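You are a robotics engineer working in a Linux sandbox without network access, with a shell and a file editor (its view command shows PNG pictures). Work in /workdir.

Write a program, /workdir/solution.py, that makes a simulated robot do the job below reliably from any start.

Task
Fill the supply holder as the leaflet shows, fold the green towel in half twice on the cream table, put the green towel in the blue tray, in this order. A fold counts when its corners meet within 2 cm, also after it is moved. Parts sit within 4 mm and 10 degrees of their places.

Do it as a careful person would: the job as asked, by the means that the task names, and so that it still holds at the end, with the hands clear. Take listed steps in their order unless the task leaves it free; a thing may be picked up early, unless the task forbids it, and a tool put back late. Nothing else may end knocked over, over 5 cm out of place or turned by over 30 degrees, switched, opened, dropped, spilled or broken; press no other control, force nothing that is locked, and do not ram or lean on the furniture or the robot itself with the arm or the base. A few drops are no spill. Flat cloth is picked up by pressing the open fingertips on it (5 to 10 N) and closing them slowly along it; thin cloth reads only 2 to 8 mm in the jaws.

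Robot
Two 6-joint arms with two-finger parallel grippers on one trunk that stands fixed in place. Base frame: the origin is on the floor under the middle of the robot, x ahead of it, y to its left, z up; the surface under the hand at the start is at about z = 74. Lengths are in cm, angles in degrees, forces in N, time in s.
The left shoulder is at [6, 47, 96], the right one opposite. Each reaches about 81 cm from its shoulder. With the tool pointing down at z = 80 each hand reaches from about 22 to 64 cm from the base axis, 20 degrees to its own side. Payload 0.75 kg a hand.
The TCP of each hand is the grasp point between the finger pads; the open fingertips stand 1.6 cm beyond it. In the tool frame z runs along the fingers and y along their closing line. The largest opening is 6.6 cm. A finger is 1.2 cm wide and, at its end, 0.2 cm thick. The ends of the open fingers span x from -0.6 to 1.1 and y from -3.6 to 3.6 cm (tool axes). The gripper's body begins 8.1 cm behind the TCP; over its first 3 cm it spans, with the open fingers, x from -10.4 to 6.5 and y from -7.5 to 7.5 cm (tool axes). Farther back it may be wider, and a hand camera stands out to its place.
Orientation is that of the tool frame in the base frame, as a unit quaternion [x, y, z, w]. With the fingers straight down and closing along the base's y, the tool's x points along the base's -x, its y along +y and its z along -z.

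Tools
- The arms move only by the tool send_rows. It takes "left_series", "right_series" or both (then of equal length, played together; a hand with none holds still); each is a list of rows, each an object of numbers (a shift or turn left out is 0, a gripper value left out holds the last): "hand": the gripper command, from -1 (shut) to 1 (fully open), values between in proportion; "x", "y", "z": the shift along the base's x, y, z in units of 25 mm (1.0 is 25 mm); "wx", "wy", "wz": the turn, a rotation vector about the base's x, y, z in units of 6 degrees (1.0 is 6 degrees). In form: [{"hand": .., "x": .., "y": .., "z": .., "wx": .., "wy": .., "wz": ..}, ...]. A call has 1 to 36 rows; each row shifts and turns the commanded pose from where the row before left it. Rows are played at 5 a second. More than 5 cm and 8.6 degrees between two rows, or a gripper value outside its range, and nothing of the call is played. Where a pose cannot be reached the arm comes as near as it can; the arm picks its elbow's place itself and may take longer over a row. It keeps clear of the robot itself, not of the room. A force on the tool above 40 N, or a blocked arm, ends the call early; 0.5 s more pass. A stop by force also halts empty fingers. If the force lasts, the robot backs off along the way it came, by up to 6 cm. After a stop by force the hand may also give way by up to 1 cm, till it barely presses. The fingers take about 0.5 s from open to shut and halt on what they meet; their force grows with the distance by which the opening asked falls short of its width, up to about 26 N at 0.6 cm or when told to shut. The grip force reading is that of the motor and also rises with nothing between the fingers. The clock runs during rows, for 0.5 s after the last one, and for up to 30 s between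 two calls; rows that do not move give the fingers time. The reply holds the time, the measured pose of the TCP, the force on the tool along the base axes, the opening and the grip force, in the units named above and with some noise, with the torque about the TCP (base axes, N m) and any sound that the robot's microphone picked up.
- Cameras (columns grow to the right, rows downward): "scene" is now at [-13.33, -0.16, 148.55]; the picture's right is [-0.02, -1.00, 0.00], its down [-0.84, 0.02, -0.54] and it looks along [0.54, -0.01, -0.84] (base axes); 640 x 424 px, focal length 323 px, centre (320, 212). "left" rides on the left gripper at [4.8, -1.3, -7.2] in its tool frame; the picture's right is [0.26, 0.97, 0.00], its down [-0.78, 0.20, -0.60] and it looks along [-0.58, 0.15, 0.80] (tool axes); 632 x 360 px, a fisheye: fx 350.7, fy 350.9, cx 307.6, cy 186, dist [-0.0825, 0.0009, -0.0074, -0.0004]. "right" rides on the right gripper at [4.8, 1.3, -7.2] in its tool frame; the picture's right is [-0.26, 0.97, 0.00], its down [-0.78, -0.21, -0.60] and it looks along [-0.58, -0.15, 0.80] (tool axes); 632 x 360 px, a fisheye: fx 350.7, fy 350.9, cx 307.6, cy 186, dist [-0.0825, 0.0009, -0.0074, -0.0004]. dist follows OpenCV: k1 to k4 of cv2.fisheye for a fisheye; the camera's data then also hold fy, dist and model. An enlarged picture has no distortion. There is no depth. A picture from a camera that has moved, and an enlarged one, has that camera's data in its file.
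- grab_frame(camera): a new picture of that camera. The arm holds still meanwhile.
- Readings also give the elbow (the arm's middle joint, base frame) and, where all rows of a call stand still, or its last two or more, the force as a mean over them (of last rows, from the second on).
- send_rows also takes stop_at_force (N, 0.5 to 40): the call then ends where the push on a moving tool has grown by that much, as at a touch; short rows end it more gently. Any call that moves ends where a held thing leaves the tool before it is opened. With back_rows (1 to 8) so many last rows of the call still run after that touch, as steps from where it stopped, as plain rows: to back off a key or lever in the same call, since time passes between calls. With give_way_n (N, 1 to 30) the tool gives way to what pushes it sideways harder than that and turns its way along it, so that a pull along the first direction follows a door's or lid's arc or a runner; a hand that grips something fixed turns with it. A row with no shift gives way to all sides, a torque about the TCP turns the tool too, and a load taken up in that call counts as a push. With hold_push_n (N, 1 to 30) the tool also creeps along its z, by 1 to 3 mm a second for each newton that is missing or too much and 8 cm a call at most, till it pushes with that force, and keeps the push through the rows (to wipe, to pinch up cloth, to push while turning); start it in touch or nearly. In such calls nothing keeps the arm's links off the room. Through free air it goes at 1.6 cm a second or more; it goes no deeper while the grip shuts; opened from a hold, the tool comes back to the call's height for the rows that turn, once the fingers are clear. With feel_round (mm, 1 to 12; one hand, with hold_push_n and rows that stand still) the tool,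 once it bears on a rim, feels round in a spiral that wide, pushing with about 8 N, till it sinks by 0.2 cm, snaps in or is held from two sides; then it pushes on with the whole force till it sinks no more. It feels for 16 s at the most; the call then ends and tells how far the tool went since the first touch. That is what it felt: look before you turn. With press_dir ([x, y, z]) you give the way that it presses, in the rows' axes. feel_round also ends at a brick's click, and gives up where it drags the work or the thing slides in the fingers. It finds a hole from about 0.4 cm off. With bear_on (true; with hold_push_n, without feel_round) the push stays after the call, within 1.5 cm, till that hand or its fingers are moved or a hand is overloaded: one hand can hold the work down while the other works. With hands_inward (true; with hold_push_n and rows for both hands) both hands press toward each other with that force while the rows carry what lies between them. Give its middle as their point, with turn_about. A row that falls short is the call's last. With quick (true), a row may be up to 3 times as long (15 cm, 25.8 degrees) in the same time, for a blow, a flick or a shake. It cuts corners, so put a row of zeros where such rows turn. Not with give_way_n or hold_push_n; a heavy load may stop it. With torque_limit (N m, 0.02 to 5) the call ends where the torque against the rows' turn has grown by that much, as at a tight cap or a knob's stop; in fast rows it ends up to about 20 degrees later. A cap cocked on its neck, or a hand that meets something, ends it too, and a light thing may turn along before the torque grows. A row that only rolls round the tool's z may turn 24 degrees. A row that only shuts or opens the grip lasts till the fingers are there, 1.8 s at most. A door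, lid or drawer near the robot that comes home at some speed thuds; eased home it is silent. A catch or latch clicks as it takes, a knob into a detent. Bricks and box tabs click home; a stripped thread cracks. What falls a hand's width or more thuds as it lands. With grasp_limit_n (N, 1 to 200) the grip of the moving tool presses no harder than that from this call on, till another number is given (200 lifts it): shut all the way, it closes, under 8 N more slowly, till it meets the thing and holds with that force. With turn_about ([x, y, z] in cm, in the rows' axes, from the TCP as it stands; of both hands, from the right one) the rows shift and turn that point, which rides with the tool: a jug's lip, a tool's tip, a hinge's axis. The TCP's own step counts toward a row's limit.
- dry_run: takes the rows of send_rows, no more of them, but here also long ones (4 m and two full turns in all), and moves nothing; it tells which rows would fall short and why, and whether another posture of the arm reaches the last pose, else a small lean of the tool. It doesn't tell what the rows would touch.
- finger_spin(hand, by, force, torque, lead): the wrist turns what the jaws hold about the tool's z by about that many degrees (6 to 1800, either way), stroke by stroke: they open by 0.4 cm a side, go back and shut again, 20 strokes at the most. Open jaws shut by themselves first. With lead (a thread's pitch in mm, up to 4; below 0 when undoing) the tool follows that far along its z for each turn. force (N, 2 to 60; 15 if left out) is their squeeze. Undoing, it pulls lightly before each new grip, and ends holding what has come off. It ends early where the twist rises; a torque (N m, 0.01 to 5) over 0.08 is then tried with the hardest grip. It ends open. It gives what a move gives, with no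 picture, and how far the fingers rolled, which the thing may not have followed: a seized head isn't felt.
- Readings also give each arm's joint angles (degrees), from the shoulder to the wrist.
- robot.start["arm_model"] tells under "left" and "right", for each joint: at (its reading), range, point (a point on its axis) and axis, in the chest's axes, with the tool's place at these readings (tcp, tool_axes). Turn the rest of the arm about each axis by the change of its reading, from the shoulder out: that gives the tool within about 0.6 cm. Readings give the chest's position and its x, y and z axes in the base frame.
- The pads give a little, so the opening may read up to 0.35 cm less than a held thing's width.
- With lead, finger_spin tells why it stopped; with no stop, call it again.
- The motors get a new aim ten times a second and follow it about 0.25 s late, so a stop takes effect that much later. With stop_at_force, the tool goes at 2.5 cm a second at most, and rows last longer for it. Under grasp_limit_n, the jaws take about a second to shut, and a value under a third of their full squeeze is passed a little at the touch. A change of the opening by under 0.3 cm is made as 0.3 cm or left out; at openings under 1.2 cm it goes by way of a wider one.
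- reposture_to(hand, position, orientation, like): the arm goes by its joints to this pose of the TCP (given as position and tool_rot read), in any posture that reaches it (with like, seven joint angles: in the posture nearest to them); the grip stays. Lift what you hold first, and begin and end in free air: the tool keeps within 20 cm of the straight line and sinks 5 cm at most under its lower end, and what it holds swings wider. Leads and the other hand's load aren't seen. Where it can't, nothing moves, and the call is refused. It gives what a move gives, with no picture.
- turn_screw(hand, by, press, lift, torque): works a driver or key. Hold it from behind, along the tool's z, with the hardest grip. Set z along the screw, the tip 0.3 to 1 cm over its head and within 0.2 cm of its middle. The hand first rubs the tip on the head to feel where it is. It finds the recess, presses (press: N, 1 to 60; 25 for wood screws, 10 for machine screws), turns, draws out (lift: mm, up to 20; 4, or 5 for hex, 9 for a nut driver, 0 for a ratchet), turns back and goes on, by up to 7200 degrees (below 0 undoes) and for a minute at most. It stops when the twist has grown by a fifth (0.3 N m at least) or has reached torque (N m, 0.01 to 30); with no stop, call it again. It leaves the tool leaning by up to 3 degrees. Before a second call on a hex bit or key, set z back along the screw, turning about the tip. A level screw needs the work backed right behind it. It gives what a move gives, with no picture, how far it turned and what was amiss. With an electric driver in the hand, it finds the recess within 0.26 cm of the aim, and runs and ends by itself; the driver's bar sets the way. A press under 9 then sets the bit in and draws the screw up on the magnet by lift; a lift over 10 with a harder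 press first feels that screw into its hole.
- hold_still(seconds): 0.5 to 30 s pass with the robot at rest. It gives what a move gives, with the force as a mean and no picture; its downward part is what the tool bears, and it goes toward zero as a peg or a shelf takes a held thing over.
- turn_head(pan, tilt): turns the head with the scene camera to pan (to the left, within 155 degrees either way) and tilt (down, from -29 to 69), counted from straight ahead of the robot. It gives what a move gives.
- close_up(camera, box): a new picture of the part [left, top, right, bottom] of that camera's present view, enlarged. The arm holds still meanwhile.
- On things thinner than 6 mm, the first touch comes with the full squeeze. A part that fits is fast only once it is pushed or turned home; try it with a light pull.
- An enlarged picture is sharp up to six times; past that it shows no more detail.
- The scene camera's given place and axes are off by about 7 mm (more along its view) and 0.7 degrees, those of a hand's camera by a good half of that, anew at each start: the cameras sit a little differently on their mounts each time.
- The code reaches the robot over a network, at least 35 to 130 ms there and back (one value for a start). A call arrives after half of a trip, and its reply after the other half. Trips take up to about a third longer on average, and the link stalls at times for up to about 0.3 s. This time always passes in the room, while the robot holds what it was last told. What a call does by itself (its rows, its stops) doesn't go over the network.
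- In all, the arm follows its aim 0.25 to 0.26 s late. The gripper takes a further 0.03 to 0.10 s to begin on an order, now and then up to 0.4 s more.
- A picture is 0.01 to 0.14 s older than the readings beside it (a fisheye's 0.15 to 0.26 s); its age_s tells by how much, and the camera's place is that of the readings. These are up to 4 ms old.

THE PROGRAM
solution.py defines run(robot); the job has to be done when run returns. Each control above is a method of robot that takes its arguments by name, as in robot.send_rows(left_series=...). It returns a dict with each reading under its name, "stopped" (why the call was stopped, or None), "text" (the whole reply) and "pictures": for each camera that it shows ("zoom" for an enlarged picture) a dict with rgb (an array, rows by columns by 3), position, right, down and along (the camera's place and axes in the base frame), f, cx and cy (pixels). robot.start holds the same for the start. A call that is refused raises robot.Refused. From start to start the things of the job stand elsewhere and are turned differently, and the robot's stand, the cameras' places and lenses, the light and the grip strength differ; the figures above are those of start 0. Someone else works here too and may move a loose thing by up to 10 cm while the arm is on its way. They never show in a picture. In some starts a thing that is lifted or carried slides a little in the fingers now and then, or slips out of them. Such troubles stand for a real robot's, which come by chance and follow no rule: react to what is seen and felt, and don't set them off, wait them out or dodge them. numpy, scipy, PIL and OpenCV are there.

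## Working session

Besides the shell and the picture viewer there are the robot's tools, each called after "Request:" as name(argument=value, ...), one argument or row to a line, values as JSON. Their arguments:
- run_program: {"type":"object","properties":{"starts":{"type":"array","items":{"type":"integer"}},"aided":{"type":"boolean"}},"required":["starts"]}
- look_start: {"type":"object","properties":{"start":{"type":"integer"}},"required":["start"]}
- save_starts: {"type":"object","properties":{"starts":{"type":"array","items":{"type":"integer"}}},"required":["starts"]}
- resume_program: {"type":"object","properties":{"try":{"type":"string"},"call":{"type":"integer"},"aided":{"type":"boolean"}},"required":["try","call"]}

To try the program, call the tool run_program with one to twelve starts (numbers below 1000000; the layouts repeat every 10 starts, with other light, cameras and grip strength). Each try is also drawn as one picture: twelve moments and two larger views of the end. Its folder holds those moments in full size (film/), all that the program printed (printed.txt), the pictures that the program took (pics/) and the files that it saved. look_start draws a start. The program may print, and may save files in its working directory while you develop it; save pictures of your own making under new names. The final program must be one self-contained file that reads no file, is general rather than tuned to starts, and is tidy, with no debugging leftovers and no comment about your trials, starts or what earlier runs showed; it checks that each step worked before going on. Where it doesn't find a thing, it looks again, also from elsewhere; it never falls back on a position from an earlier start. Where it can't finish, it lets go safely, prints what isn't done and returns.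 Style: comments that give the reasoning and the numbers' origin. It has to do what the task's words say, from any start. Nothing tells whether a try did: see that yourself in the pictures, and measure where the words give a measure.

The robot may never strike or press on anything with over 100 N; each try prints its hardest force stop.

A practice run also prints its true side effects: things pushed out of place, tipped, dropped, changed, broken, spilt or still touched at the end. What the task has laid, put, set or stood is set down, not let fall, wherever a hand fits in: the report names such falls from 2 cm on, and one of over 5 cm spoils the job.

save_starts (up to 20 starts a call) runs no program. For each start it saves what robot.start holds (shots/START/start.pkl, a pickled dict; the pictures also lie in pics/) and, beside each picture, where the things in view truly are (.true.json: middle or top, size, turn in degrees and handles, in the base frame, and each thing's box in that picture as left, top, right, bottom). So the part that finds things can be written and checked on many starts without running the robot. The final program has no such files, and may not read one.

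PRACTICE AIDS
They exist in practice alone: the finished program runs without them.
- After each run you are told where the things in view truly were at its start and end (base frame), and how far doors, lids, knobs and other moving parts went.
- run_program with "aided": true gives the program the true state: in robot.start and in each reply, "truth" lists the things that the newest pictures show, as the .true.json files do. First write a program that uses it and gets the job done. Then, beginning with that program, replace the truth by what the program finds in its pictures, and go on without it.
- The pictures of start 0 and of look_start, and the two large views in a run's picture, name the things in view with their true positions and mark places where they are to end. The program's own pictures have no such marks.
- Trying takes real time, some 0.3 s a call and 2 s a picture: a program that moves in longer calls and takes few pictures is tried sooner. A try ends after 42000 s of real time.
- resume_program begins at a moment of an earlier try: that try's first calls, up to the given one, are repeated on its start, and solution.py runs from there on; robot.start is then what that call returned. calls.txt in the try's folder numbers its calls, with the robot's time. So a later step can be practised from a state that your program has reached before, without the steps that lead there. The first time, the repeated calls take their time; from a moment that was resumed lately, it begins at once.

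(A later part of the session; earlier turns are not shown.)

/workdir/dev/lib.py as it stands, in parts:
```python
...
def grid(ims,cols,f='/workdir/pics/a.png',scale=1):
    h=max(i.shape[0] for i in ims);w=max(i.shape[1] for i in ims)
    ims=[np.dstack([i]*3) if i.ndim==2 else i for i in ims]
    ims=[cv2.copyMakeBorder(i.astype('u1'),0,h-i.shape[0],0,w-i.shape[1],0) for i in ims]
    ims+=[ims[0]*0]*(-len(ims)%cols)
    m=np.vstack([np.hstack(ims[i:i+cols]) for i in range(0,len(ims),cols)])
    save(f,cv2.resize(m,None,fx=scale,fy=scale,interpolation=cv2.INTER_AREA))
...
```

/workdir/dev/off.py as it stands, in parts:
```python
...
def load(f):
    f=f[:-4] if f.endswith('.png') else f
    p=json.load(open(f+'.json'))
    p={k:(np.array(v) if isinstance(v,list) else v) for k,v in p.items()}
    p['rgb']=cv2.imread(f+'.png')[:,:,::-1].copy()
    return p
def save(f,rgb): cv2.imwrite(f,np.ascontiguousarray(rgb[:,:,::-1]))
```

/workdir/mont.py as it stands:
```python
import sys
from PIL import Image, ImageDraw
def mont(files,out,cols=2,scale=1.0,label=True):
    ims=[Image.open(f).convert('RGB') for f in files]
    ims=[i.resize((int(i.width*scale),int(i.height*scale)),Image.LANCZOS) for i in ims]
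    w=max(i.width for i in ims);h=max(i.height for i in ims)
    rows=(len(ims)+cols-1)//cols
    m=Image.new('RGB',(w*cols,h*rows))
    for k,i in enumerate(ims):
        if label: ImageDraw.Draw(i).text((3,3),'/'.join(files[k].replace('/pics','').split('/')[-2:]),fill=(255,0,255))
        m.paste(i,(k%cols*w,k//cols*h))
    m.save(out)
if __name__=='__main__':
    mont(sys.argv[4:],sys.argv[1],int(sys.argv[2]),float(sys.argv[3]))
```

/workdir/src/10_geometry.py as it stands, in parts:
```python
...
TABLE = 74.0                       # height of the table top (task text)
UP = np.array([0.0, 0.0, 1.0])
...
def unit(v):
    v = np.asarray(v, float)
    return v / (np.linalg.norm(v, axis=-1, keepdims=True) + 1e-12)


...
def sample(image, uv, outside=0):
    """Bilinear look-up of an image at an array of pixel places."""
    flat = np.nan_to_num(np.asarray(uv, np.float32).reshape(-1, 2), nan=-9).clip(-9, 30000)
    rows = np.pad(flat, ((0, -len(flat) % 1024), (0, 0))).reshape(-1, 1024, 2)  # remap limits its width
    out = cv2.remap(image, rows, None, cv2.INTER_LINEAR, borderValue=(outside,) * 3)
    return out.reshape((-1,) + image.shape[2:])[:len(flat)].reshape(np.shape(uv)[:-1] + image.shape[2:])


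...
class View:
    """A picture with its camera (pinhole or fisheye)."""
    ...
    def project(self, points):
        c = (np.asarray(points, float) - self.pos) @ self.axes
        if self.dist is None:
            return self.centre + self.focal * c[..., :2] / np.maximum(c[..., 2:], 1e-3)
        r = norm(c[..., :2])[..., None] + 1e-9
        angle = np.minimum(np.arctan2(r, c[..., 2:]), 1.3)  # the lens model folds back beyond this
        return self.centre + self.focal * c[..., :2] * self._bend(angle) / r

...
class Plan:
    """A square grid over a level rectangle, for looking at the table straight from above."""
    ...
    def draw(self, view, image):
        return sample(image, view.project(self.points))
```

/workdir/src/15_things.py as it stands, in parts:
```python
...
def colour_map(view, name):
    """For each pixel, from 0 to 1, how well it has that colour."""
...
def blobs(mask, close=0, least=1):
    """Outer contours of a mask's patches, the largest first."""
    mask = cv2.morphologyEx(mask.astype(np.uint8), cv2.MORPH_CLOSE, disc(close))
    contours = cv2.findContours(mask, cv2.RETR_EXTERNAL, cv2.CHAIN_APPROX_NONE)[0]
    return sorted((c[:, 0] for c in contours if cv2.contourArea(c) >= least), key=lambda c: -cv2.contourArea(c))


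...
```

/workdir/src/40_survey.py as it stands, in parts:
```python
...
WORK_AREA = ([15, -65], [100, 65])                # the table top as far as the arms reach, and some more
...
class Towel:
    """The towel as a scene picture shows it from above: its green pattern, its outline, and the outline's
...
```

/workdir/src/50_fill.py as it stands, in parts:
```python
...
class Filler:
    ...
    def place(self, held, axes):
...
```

View /workdir/start0/pics/000_scene.png

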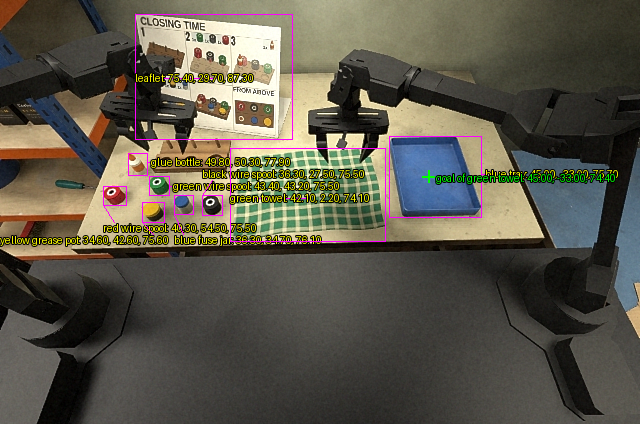

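```bash
cd /workdir && ls runs | tail -20; for s in 100 101 102 107; do echo == $s; cut -c1-330 runs/033_start$s/log.txt | head -30; done; cat shots/0/pics/000_scene.true.json | head -c 3500
```

```text
028_start100
028_start101
028_start102
028_start103
029_start101
029_start102
029_start104
029_start107
030_start101
030_start104
031_start101
031_start104
032_start102
032_start104
032_start107
032_start115
033_start100
033_start101
033_start102
033_start107
== 100
[19] 24.75 [ 44.75 -33.28  74.  ] [ 25.7  21.8  29.2 -18.3  56.9 -16.8  53.1  23.1] [[26.1, 21.8, 74.1], [29.5, -18.2, 74.1], [57.2, -16.9, 74.1], [53.8, 23.0, 74.1]] max 49.6 top 74.2
[32] sight left 0.91906667 [ 5.12 -3.8  -3.98 -0.01  0.41  0.18] [-0.38 -0.25  0.53]
[56] sight right 0.9906732 [ 1.91  0.48 -1.53 -0.84  0.15  0.3 ] [ 0.2  -0.06 -0.66]
[82] sight right 0.9804153 [-0.08  0.74  0.02  0.49 -0.15 -0.07] [ 0.2  -0.06 -0.66]
[103] sight left 0.98291206 [ 0.11 -0.08 -0.01  0.01 -0.03 -0.04] [-0.38 -0.25  0.53]
[112] sight left 0.9755994 [ 0.19 -0.    0.13 -0.24 -0.13 -0.05] [-0.38 -0.25  0.53]
[129] sight left 0.9756827 [ 0.46  0.09 -0.09  0.56  0.32 -0.  ] [-0.38 -0.25  0.53]
[135] sight right 0.97583485 [ 0.85  0.13  0.04 -0.12 -0.37 -0.03] [ 0.2  -0.06 -0.66]
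[156]   down [(array([ 0.  , -0.03,  0.38]), [-3.0, 3.9, 13.6], [0.12, 0.29, -0.02]), (array([0.13, 0.39, 0.36]), [-4.5, -3.6, 10.1], [-0.18, 0.32, 0.06])]
[264]   shut [(array([39.73, 19.11, 74.42]), 0.27), (array([ 43.33, -14.05,  74.41]), 0.08)]
[266] pinched [[28.2, 21.6, 74.1], [33.3, -18.2, 74.1], [59.5, -15.1, 74.1], [51.0, 24.0, 74.1]] max 48.2 top 76.0
[327]   carried [(array([ 0.92, -0.4 ,  1.25]), 0.27), (array([0.29, 0.19, 1.06]), 0.05)] None
[361] FOLD1 L [-1.9 -0.2  0.1] R [26.8  1.5  0. ] open 0.64 top 79.4 [[41.9, 24.3, 74.1], [32.0, -11.2, 74.1], [58.8, -9.7, 74.1], [40.0, 24.1, 74.2]] max 38.7 top 79.4
[361]   seen [ 30.5  18.2  31.7 -11.2  58.5  -9.6  41.6  24.3]
[397]   down [(array([-0.01,  0.02,  0.37]), [-2.5, 2.2, 11.3], [-0.25, -0.14, -0.06])]
[439]   shut [(array([37.58, 17.26, 74.45]), 0.38)]
[475]   carried [(array([ 0.26, -0.75, -0.12]), 0.38)] None
[478] dragged [[40.7, 23.7, 88.5], [30.4, -3.2, 74.1], [56.6, 1.8, 74.1], [40.0, 23.6, 88.9]] max 32.2 top 93.4
[478]   seen [33.59 15.9  29.89 -3.   51.49 -1.   49.49 15.9 ]
[514]   carried [(array([ 0.09,  0.09, -0.36]), 0.35)] None
[562] FOLD2 [[52.5, -5.1, 77.2], [30.5, -6.5, 74.1], [57.1, -3.5, 74.1], [51.3, -12.6, 74.1]] max 26.8 top 77.9
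[562]   seen [ 33.19   7.5   32.29  -6.8   51.49 -11.7   51.39   9.5 ]
[597]   down [(array([-0.05,  0.17,  0.47]), [-2.5, -1.6, 11.4], [-0.49, 0.12, -0.08])]
[636]   shut [(array([46.33, -6.17, 74.5 ]), 0.84)]
[719]   carried [(array([-0.28,  1.52,  1.09]), 0.81)] None
[721] laid [[42.6, -38.0, 81.9], [42.2, -21.0, 74.1], [61.5, -9.6, 74.1], [54.7, -29.5, 75.0]] max 35.0 top 83.5
[743] END [[50.6, -42.4, 74.9], [42.2, -21.0, 74.1], [61.5, -9.6, 74.1], [54.7, -29.2, 76.0]] max 34.6 top 79.2
== 101
[20] 25.75 [ 45.99 -32.4   74.  ] [ 35.7  21.5  38.  -18.6  66.  -18.   63.2  22.1] [[35.0, 20.6, 74.1], [37.2, -19.4, 74.1], [64.9, -19.0, 74.1], [62.7, 21.1, 74.1]] max 49.6 top 74.2
[34] sight left 0.9468908 [ 1.75 -0.6  -4.06  0.44  1.12  0.22] [-0.14  0.24  0.08]
[62] sight right 0.99027056 [-0.32 -2.12  1.23  0.36  1.27  0.22] [-0.77 -0.1   0.52]
[89] sight right 0.97895247 [-0.11  0.22  0.08  0.95  0.03 -0.02] [-0.77 -0.1   0.52]
[108] sight left 0.9717702 [-0.14  0.12 -0.02  0.09  0.04 -0.02] [-0.14  0.24  0.08]
[117] sight left 0.9665002 [-0.12  0.15 -0.22 -0.02 -0.02 -0.01] [-0.14  0.24  0.08]
[135] sight left 0.96299803 [ 0.16 -0.18 -0.01  0.34  0.35  0.05] [-0.14  0.24  0.08]
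[140] sight right 0.97315747 [-0.2   0.07 -0.03 -0.04 -0.38  0.06] [-0.77 -0.1   0.52]
[160]   down [(array([ 0.37, -0.38,  0.39]), [-6.4, 4.9, 9.4], [0.2, 0.32, 0.01]), (array([0.02, 0.23, 0.49]), [-4.0, -4.0, 11.2], [-0.12, 0.17, -0.03])]
[252]   shut [(array([50.35, 18.1 , 74.41]), 0.42), (array([ 51.93, -14.89,  74.47]), 0.42)]
[254] pinched [[38.2, 20.9, 74.1], [39.7, -19.2, 74.1], [62.8, -19.3, 74.1], [61.2, 20.7, 74.1]] max 47.1 top 75.9
[313]   carried [(array([-0.06,  0.08,  0.05]), 0.21), (array([0.31, 0.33, 0.78]), 0.21)] None
[348] FOLD1 L [ 0.4 -1.3  0.2] R [ 0.1 -1.3  0.1] open 0.53 top 75.8 [[42.4, 20.5, 74.1], [42.6, -19.5, 74.1], [42.7, -20.8, 74.2], [42.8, 19.2, 74.3]] max 41.3 top 75.8
[348]   seen [ 30.5  19.8  30.8 -20.   43.7 -19.8  42.9  21.5]
[378]   down [(array([-0.09, -0.04,  0.34]), [-1.5, 2.6, 13.6], [0.41, 0.02, 0.16])]
[423]   shut [(array([36.37, 16.34, 74.38]), 0.36)]
[452]   carried [(array([ 0.22, -0.78, -0.15]), 0.32)] None
[454] dragged [[38.6, 25.3, 89.9], [43.1, -6.6, 74.1], [43.4, -7.8, 74.2], [40.7, 25.2, 90.8]] max 37.0 top 93.8
[454]   seen [33.9 15.9 31.1 -7.5 44.1 -6.9 46.7 15.9]
[490]   carried [(array([ 0.18,  0.38, -0.34]), 0.32)] None
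[531] FOLD2 [[42.9, -6.7, 74.9], [43.1, -6.5, 74.1], [43.3, -7.8, 74.2], [43.0, -6.6, 74.4]] max 1.4 top 77.9
[531]   seen [31.9 12.6 31.  -7.4 44.2 -6.7 44.3 13.6]
[565]   down [(array([0.04, 0.05, 0.61]), [0.3, 0.5, 11.6], [-0.46, 0.01, -0.03])]
[602]   shut [(array([38.58, -1.57, 74.68]), 0.47)]
[718]   carried [(array([0.17, 1.21, 0.96]), 0.42)] None
[720] laid [[40.4, -36.9, 83.3], [41.7, -35.2, 79.9], [40.6, -36.0, 79.2], [40.4, -36.6, 83.1]] max 4.2 top 83.3
[755] END [[36.9, -36.2, 75.0], [37.9, -35.8, 74.5], [35.4, -35.9, 74.5], [36.5, -36.1, 74.8]] max 2.5 top 77.1
== 102
[22] 30.0 [ 50.06 -32.86  74.  ] [ 34.5  19.3  40.8 -20.5  68.2 -16.9  61.4  22.6] [[34.6, 18.9, 74.1], [40.8, -20.8, 74.1], [68.3, -17.5, 74.1], [62.1, 22.1, 74.1]] max 49.6 top 74.2
[36] sight left 0.9938506 [-0.92  2.04  4.41 -0.94  0.67  0.14] None
[60] sight right 0.9785809 [-0.4  -4.22  2.76 -0.83  1.    0.65] None
[87] sight right 0.97461754 [-0.05  0.18  0.13  1.3   0.16 -0.05] None
[109] sight left 0.991409 [ 0.04 -0.01  0.12 -0.01  0.08 -0.07] None
[118] sight left 0.9879036 [ 0.07 -0.04 -0.02  0.07  0.02 -0.06] None
[133] sight left 0.9835499 [-0.75 -0.15 -0.06  0.43  0.98 -0.12] None
[139] sight right 0.96895385 [ 0.7   0.03 -0.   -0.11 -0.85 -0.1 ] None
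[160]   down [(array([ 0.05, -0.09,  0.05]), [-0.8, 2.0, 11.9], [0.15, 0.3, -0.03]), (array([0.16, 0.4 , 0.86]), [-5.2, -3.1, 7.9], [-0.18, 0.34, 0.07])]
[252]   shut [(array([48.38, 17.91, 74.13]), 0.27), (array([ 54.34, -15.17,  74.87]), 0.0)]
[254] pinched [[36.6, 19.0, 74.1], [44.3, -20.4, 74.1], [70.3, -15.6, 74.1], [59.2, 22.8, 74.1]] max 48.3 top 75.8
[307]   carried [(array([ 0.97, -0.33,  1.42]), 0.27), (array([0.49, 0.1 , 1.58]), 0.0)] None
[342] FOLD1 L [ 2.7 -4.9  0.9] R [23.7  5.2  0. ] open 0.59 top 77.7 [[43.7, 24.4, 74.9], [41.7, -12.6, 74.1], [65.4, -7.4, 74.1], [46.4, 19.5, 75.8]] max 38.5 top 77.7
[342]   seen [ 33.7  18.6  41.8 -12.2  63.9  -8.1  44.1  25.2]
[374]   down [(array([-0.03, -0.08,  0.26]), [-5.5, 3.2, 12.3], [0.26, 0.14, 0.07])]
[409]   shut [(array([40.95, 18.45, 74.24]), 0.48)]
[445]   carried [(array([ 0.33, -0.72, -0.29]), 0.45)] None
[447] dragged [[43.2, 22.9, 90.3], [35.5, -2.9, 74.1], [60.4, 0.9, 74.1], [44.7, 21.5, 90.4]] max 32.3 top 92.6
[447]   seen [39.8 15.9 35.5 -2.6 53.9 -4.6 50.9 15.9]
[483]   carried [(array([-0.25,  0.05, -0.33]), 0.46)] None
[521] FOLD2 [[53.6, 0.1, 77.0], [35.4, -2.7, 74.1], [60.4, 0.5, 74.1], [53.7, -2.0, 74.3]] max 25.2 top 79.0
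[521]   seen [35.9  6.  35.4 -2.4 60.2  1.1 50.5 18. ]
[557]   down [(array([0.14, 0.17, 1.23]), [-7.8, -8.6, 8.7], [-0.38, 0.07, -0.14])]
[585]   shut [(array([55.02,  0.77, 75.24]), 0.54)]
[620]   carried [(array([ 1.88, 32.76, -4.57]), 0.51)] None
[651]   carried [(array([ 2.6 , 32.82,  4.35]), 0.5)] None
[670]   carried [(array([10.03, 20.22, 15.87]), 0.48)] None
[680]   carried [(array([0.27, 0.02, 1.6 ]), 0.48)] None
[682] laid [[45.6, 4.5, 74.6], [40.2, -11.1, 74.1], [64.3, -11.0, 74.1], [52.9, 2.2, 76.5]] max 24.3 top 78.4
[696] END [[45.6, 4.5, 74.6], [40.2, -11.1, 74.1], [64.3, -11.0, 74.1], [52.9, 2.2, 76.5]] max 24.3 top 78.4
== 107
[20] 36.25 [ 56.05 -34.38  74.  ] [ 38.4  17.7  41.1 -22.5  68.9 -21.6  65.9  18.4] [[37.3, 18.7, 74.1], [40.0, -21.3, 74.1], [67.6, -20.5, 74.1], [65.0, 19.5, 74.1]] max 49.5 top 74.2
[36] sight left 0.95071864 [-1.38 -0.43 -0.85  0.18 -0.85  0.52] None
[64] sight right 0.9904969 [ 0.44  1.11 -0.45  0.63 -1.53  0.24] None
[92] sight right 0.9737627 [ 0.59  0.41  0.05  0.78  0.86 -0.06] None
[116] sight left 0.94805884 [0.04 0.42 0.16 0.01 0.07 0.12] None
[126] sight left 0.9504741 [-0.27 -0.07 -0.22  0.11 -0.02 -0.13] None
[143] sight left 0.9375244 [-0.24  0.37 -0.05  0.92  0.57 -0.05] None
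[149] sight right 0.9748186 [ 0.03 -0.22  0.02  0.13 -0.55  0.06] [ 0.01 -0.42  0.1 ]
[175]   down [(array([ 0.52, -0.49,  0.74]), [-5.4, 4.5, 8.1], [0.12, 0.39, -0.08]), (array([0.14, 0.13, 0.34]), [-4.0, -3.8, 11.8], [-0.19, 0.47, 0.11])]
[232]   shut [(array([53.07, 14.14, 74.74]), 0.0), (array([ 55.27, -18.81,  74.36]), 0.22)]
[234] pinched [[40.5, 18.8, 74.1], [42.7, -21.1, 74.1], [65.7, -22.1, 74.1], [68.0, 17.9, 74.1]] max 48.0 top 75.8
[284]   carried [(array([0.52, 0.22, 1.08]), 0.0), (array([0.54, 0.3 , 1.25]), 0.22)] None
[327] FOLD1 L [26.4 -5.5  0. ] R [-1.9 -4.7  0. ] open 0.61 top 78.9 [[40.7, 12.6, 74.1], [50.7, -18.2, 74.1], [48.8, -22.9, 74.1], [67.1, 7.1, 74.1]] max 36.4 top 78.9
[327]   seen [ 41.95  11.6   38.05 -18.9   49.95 -24.5   68.15   5.6 ]
[364]   down [(array([ 0.45, -0.2 ,  1.68]), [4.4, -2.7, 8.8], [-0.13, 0.2, -0.06])]
[380]   shut [(array([61.4 ,  6.13, 75.47]), 2.96)]
[397]   carried [(array([ -0.7 ,  -7.6 , -12.86]), 3.02)] None
[405]   carried [(array([ 0.21, -0.11, -1.21]), 3.02)] None
[406] dragged [[39.9, 12.8, 74.1], [50.7, -18.3, 74.1], [48.8, -22.9, 74.1], [66.4, 8.9, 74.1]] max 36.8 top 78.3
[406]   seen [ 47.77  11.9   50.27 -18.3   55.57 -18.5   67.17   8.  ]
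[419]   carried [(array([-0.18,  6.89, 10.13]), 3.02)] None
[422]   carried [(array([-0.21,  6.73,  8.95]), 3.02)] None
[424]   carried [(array([-0.44,  6.31,  8.31]), 3.02)] None
[427]   carried [(array([-0.41,  6.2 ,  7.96]), 3.02)] None
[439] FOLD2 [[39.9, 12.8, 74.1], [50.7, -18.3, 74.1], [48.8, -22.9, 74.1], [66.4, 8.9, 74.1]] max 36.8 top 78.3
[439]   seen [ 41.17  11.2   38.07 -18.7   49.67 -24.6   52.07  11.4 ]
[481]   down [(array([-0.01,  0.14,  0.41]), [-3.5, -2.2, 13.5], [-0.49, 0.01, -0.11])]
[572]   shut [(array([ 44.23, -17.19,  74.4 ]), 0.24)]
[592]   carried [(array([-9.8 , 16.34,  1.61]), 0.23)] stopped in row 8 (right hand): the arm was blocked
[611]   carried [(array([-9.57, 15.95,  6.31]), 0.23)] stopped in row 7 (right hand): the arm was blocked
{"time_s": 0.0, "things": [{"name": "green wire spool", "centre": [43.4, 43.2, 75.5], "size": [4.4, 4.4, 3.0], "yaw": -92.0, "tilt": 0, "foot_top_z": [74.0, 77.0], "box": [149, 176, 169, 195]}, {"name": "red wire spool", "centre": [40.3, 54.5, 75.5], "size": [4.4, 4.4, 3.0], "yaw": -176.0, "tilt": 0, "foot_top_z": [74.0, 77.0], "box": [103, 186, 126, 205]}, {"name": "black wire spool", "centre": [36.3, 27.5, 75.5], "size": [4.4, 4.4, 3.0], "yaw": -26.0, "tilt": 0, "foot_top_z": [74.0, 77.0], "box": [202, 195, 222, 215]}, {"name": "glue bottle", "centre": [49.8, 50.3, 77.9], "size": [3.0, 3.0, 7.8], "yaw": -51.0, "tilt": 0, "foot_top_z": [74.0, 81.8], "box": [128, 153, 147, 175]}, {"name": "blue fuse jar", "centre": [36.3, 34.7, 76.1], "size": [3.6, 3.6, 4.2], "yaw": -118.0, "tilt": 0, "foot_top_z": [74.0, 78.2], "box": [174, 195, 193, 214]}, {"name": "yellow grease pot", "centre": [34.6, 42.6, 75.6], "size": [4.3, 4.3, 3.3], "yaw": 12.0, "tilt": 0, "foot_top_z": [74.0, 77.3], "box": [142, 202, 164, 222]}, {"name":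 "green towel", "centre": [42.1, 2.2, 74.1], "corners": [[29.5, -18.2, 74.1], [57.2, -16.9, 74.1], [53.8, 23.1, 74.1], [26.1, 21.8, 74.1]], "top_z": 74.2, "own_corners": [[26.1, 21.8, 74.1], [29.5, -18.2, 74.1], [57.2, -16.9, 74.1], [53.8, 23.1, 74.1]], "lies_open": 1.0, "box": [230, 148, 385, 241]}, {"name": "cream table", "top": [60.0, 1.5, 74.0], "size": [118.0, 68.0], "yaw": -90.0}, {"name": "towel tray", "top": [45.0, -33.0, 74.4], "size": [19.4, 25.4], "yaw": -90.0}, {"name": "blue tray", "centre": [45.0, -33.0, 75.7], "size": [20.0, 26.0, 3.5], "yaw": -90.0, "tilt": 0, "foot_top_z": [74.0, 77.5], "box": [389, 136, 481, 217]}, {"name": "leaflet", "centre": [75.4, 29.7, 87.3], "size": [42.0, 19.3, 26.5], "yaw": -102.0, "tilt": 0, "foot_top_z": [74.0, 100.5], "box": [135, 14, 292, 139]}]}
```

```bash
cd /workdir && ls runs/033_start101 runs/033_start101/pics runs/033_start101/film | head -90; cat runs/033_start101/calls.txt | cut -c1-110 | tail -42
```

```text
runs/033_start101:
calls.txt
film
film.png
k001.jpg
k002.jpg
k003.jpg
log.txt
pics
printed.txt
solution.py

runs/033_start101/film:
00_0s.png
01_6s.png
02_18s.png
03_28s.png
04_41s.png
05_56s.png
06_73s.png
07_84s.png
08_97s.png
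09_102s.png
10_120s.png
11_127s.png

runs/033_start101/pics:
000_left.json
000_left.png
000_right.json
000_right.png
000_scene.json
000_scene.png
005_scene.json
005_scene.png
006_zoom.json
006_zoom.png
007_zoom.json
007_zoom.png
008_zoom.json
008_zoom.png
009_zoom.json
009_zoom.png
013_left.json
013_left.png
018_right.json
018_right.png
024_right.json
024_right.png
029_left.json
029_left.png
032_left.json
032_left.png
037_left.json
037_left.png
039_right.json
039_right.png
047_zoom.json
047_zoom.png
054_zoom.json
054_zoom.png
063_zoom.json
063_zoom.png
069_zoom.json
069_zoom.png
081_zoom.json
081_zoom.png
086_zoom.json
086_zoom.png
27 50.1 s send_rows
28 51.4 s send_rows
29 52.5 s hold_still
30 52.5 s grab_frame
31 54.1 s hold_still
32 54.2 s grab_frame
33 55.8 s send_rows
34 56.7 s send_rows
35 57.7 s send_rows
36 59.4 s send_rows
37 67.6 s send_rows
38 67.6 s close_up
39 72.6 s send_rows
40 73.8 s send_rows
41 74.5 s send_rows
42 78.3 s send_rows
43 78.3 s close_up
44 80.8 s send_rows
45 81.7 s send_rows
46 82.7 s send_rows
47 84.4 s send_rows
48 87.3 s send_rows
49 89.9 s send_rows
50 89.9 s close_up
51 93.5 s send_rows
52 94.6 s send_rows
53 96.6 s send_rows
54 100.5 s send_rows
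55 100.6 s close_up
56 102.3 s send_rows
57 105.9 s send_rows
58 107.0 s send_rows
59 108.0 s send_rows
60 109.7 s send_rows
61 112.6 s send_rows
62 120.4 s send_rows
63 121.1 s send_rows
64 121.2 s close_up
65 122.7 s send_rows
66 124.8 s send_rows
67 127.1 s send_rows
68 127.2 s close_up
```

```bash
cd /workdir && P=runs/033_start101/pics; python3 mont.py pics/a.png 3 0.6 $P/047_zoom.png $P/054_zoom.png $P/063_zoom.png $P/069_zoom.png $P/081_zoom.png $P/086_zoom.png; python3 -c "
from PIL import Image; print(Image.open('/workdir/pics/a.png').size)"
```

```text
(1152, 508)
```

View /workdir/pics/a.png

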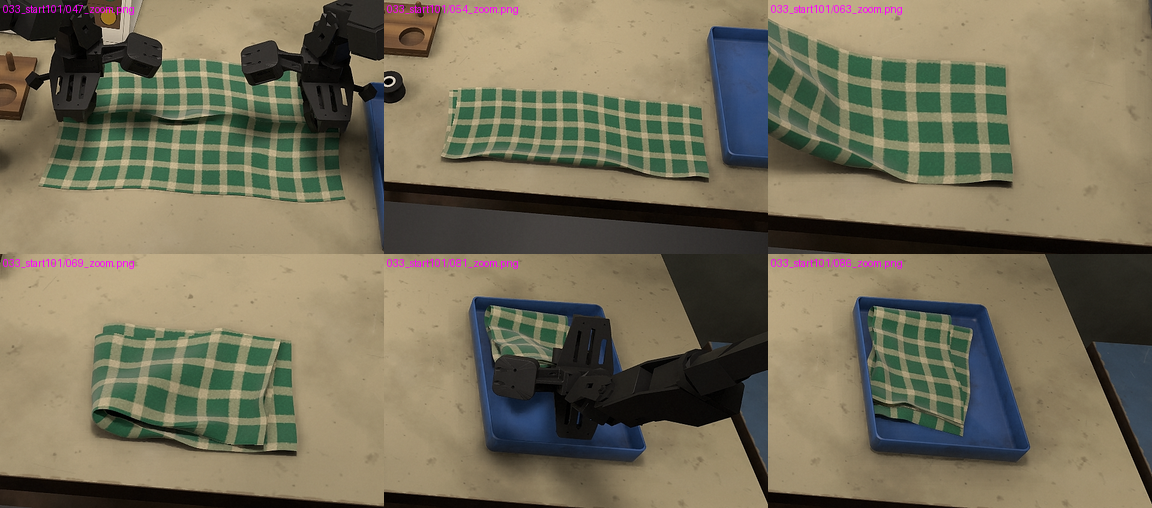

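```bash
cd /workdir && python3 -c "
from PIL import Image
a=Image.open('runs/033_start101/pics/069_zoom.png').crop((120,90,540,360)).resize((840,540),Image.LANCZOS)
b=Image.open('runs/033_start101/pics/086_zoom.png').crop((140,60,400,330)).resize((520,540),Image.LANCZOS)
m=Image.new('RGB',(1360,540));m.paste(a,(0,0));m.paste(b,(840,0));m.save('pics/a.png')"
```

```text
(no output)
```

View /workdir/pics/a.png

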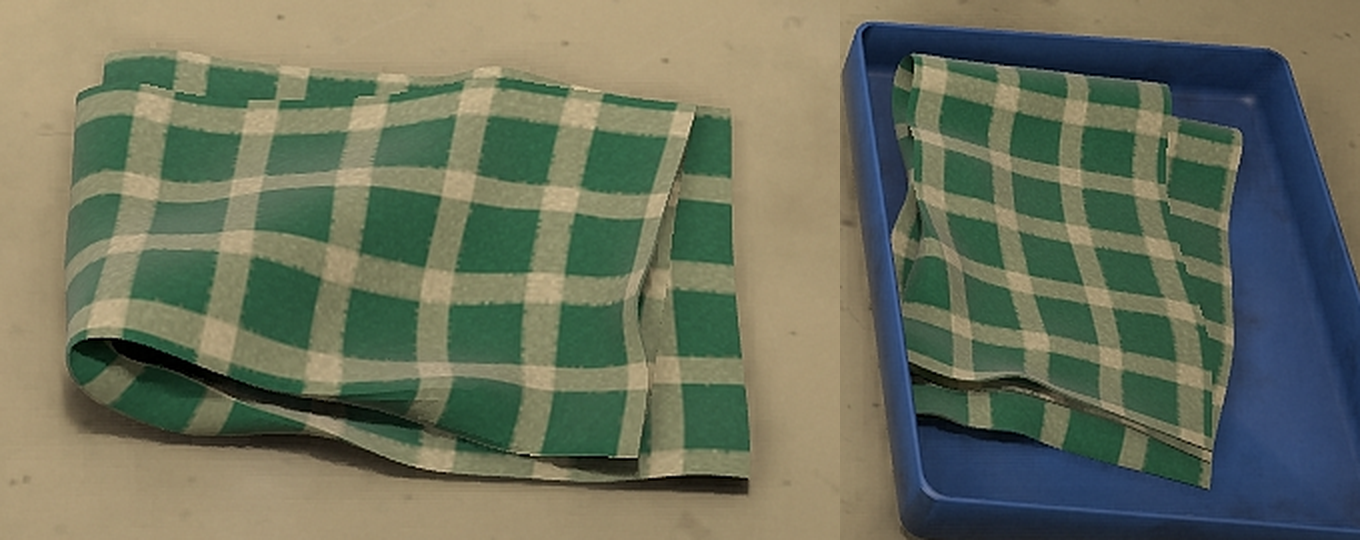

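```bash
cd /workdir
cat dev/off.py; cat > dev/shape.py <<'E'
exec(open('/workdir/dev/lib.py').read())
ims=[]
for s in (100,101,102,107):
    v=load(f'/workdir/runs/033_start{s}/pics/009_zoom')
    v=v if isinstance(v,View) else View(v)
    plan=Plan(*WORK_AREA,0.3,TABLE)
    c=blobs(plan.draw(v,colour_map(v,'green'))>0.4,close=4,least=1000)[0]
    t=Towel(v,plan.place(c))
    C=t.corners; left=unit(C[0]+C[3]-C[1]-C[2]); ah=np.cross(left,UP); mid=C.mean(0)
    o=(t.outline-mid)@np.c_[ah,left]
    print(s,((C-mid)@np.c_[ah,left]).ravel())
    print(' left ',np.array([o[np.abs(o[:,0]-x)<.4,1].max() for x in np.linspace(-13,13,9)]))
    print(' right',np.array([o[np.abs(o[:,0]-x)<.4,1].min() for x in np.linspace(-13,13,9)]))
    print(' near ',np.array([o[np.abs(o[:,1]-y)<.4,0].min() for y in np.linspace(19,-19,13)]))
    print(' far  ',np.array([o[np.abs(o[:,1]-y)<.4,0].max() for y in np.linspace(19,-19,13)]))
    g=np.dstack(np.meshgrid(np.arange(22,-22,-.05),np.arange(16,-16,-.05)))
    ims.append(sample(v.rgb,v.project(mid+g[...,:1]*left+g[...,1:]*ah)))
grid(ims[:1],1)
E
python3 dev/shape.py
```

```text
import numpy as np, cv2, json, pickle
from scipy.spatial.transform import Rotation as Rot
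from scipy.optimize import least_squares
np.set_printoptions(precision=2,suppress=True,linewidth=200)
def load(f):
    f=f[:-4] if f.endswith('.png') else f
    p=json.load(open(f+'.json'))
    p={k:(np.array(v) if isinstance(v,list) else v) for k,v in p.items()}
    p['rgb']=cv2.imread(f+'.png')[:,:,::-1].copy()
    return p
def save(f,rgb): cv2.imwrite(f,np.ascontiguousarray(rgb[:,:,::-1]))
100 [-13.65  20.64 -13.86 -19.52  13.86 -20.56  13.65  19.44]
 left  [20.71 20.3  19.99 19.88 19.87 19.56 19.26 19.14 19.49]
 right [-19.48 -19.54 -19.91 -20.43 -20.83 -20.85 -20.68 -20.7  -20.81]
 near  [-13.84 -13.91 -13.61 -13.11 -12.94 -13.14 -13.28 -13.38 -13.49 -13.92 -14.35 -14.44 -14.19]
 far   [14.19 14.48 14.49 14.55 14.75 15.05 15.23 14.95 14.45 14.15 14.21 14.12 13.91]
101 [-13.85  20.47 -13.95 -19.68  13.95 -20.47  13.85  19.68]
 left  [20.34 19.98 19.72 19.75 19.79 19.63 19.37 19.4  19.71]
 right [-19.71 -19.77 -20.04 -20.52 -20.87 -20.83 -20.62 -20.58 -20.64]
 near  [-14.14 -14.16 -13.84 -13.31 -13.07 -13.13 -13.46 -13.51 -13.5  -13.96 -14.42 -14.46 -14.12]
 far   [14.4  14.74 14.88 14.72 14.9  15.24 15.39 15.13 14.67 14.31 14.36 14.3  14.13]
102 [-13.25  20.06 -13.46 -19.05  13.46 -20.04  13.25  19.04]
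 left  [20.22 19.94 19.57 19.45 19.39 19.16 18.82 18.76 19.05]
 right [-19.09 -19.13 -19.43 -19.94 -20.28 -20.28 -20.13 -20.12 -20.22]
 near  [-13.47 -13.5  -13.23 -12.73 -12.59 -12.71 -12.84 -12.95 -13.   -13.45 -13.9  -13.97 -13.62]
 far   [13.5  13.89 14.16 14.33 14.41 14.67 14.82 14.54 14.11 13.77 13.85 13.78 13.59]
107 [-13.73  20.95 -13.99 -19.46  13.99 -20.92  13.73  19.43]
 left  [20.92 20.45 20.09 20.03 19.87 19.6  19.35 19.24 19.47]
 right [-19.42 -19.53 -19.95 -20.52 -20.9  -20.97 -20.85 -20.9  -21.07]
 near  [-14.01 -13.95 -13.67 -13.16 -13.04 -13.29 -13.45 -13.4  -13.52 -13.99 -14.45 -14.49 -14.16]
 far   [14.18 14.52 14.57 14.66 14.81 15.16 15.3  15.14 14.69 14.34 14.38 14.31 14.13]
```

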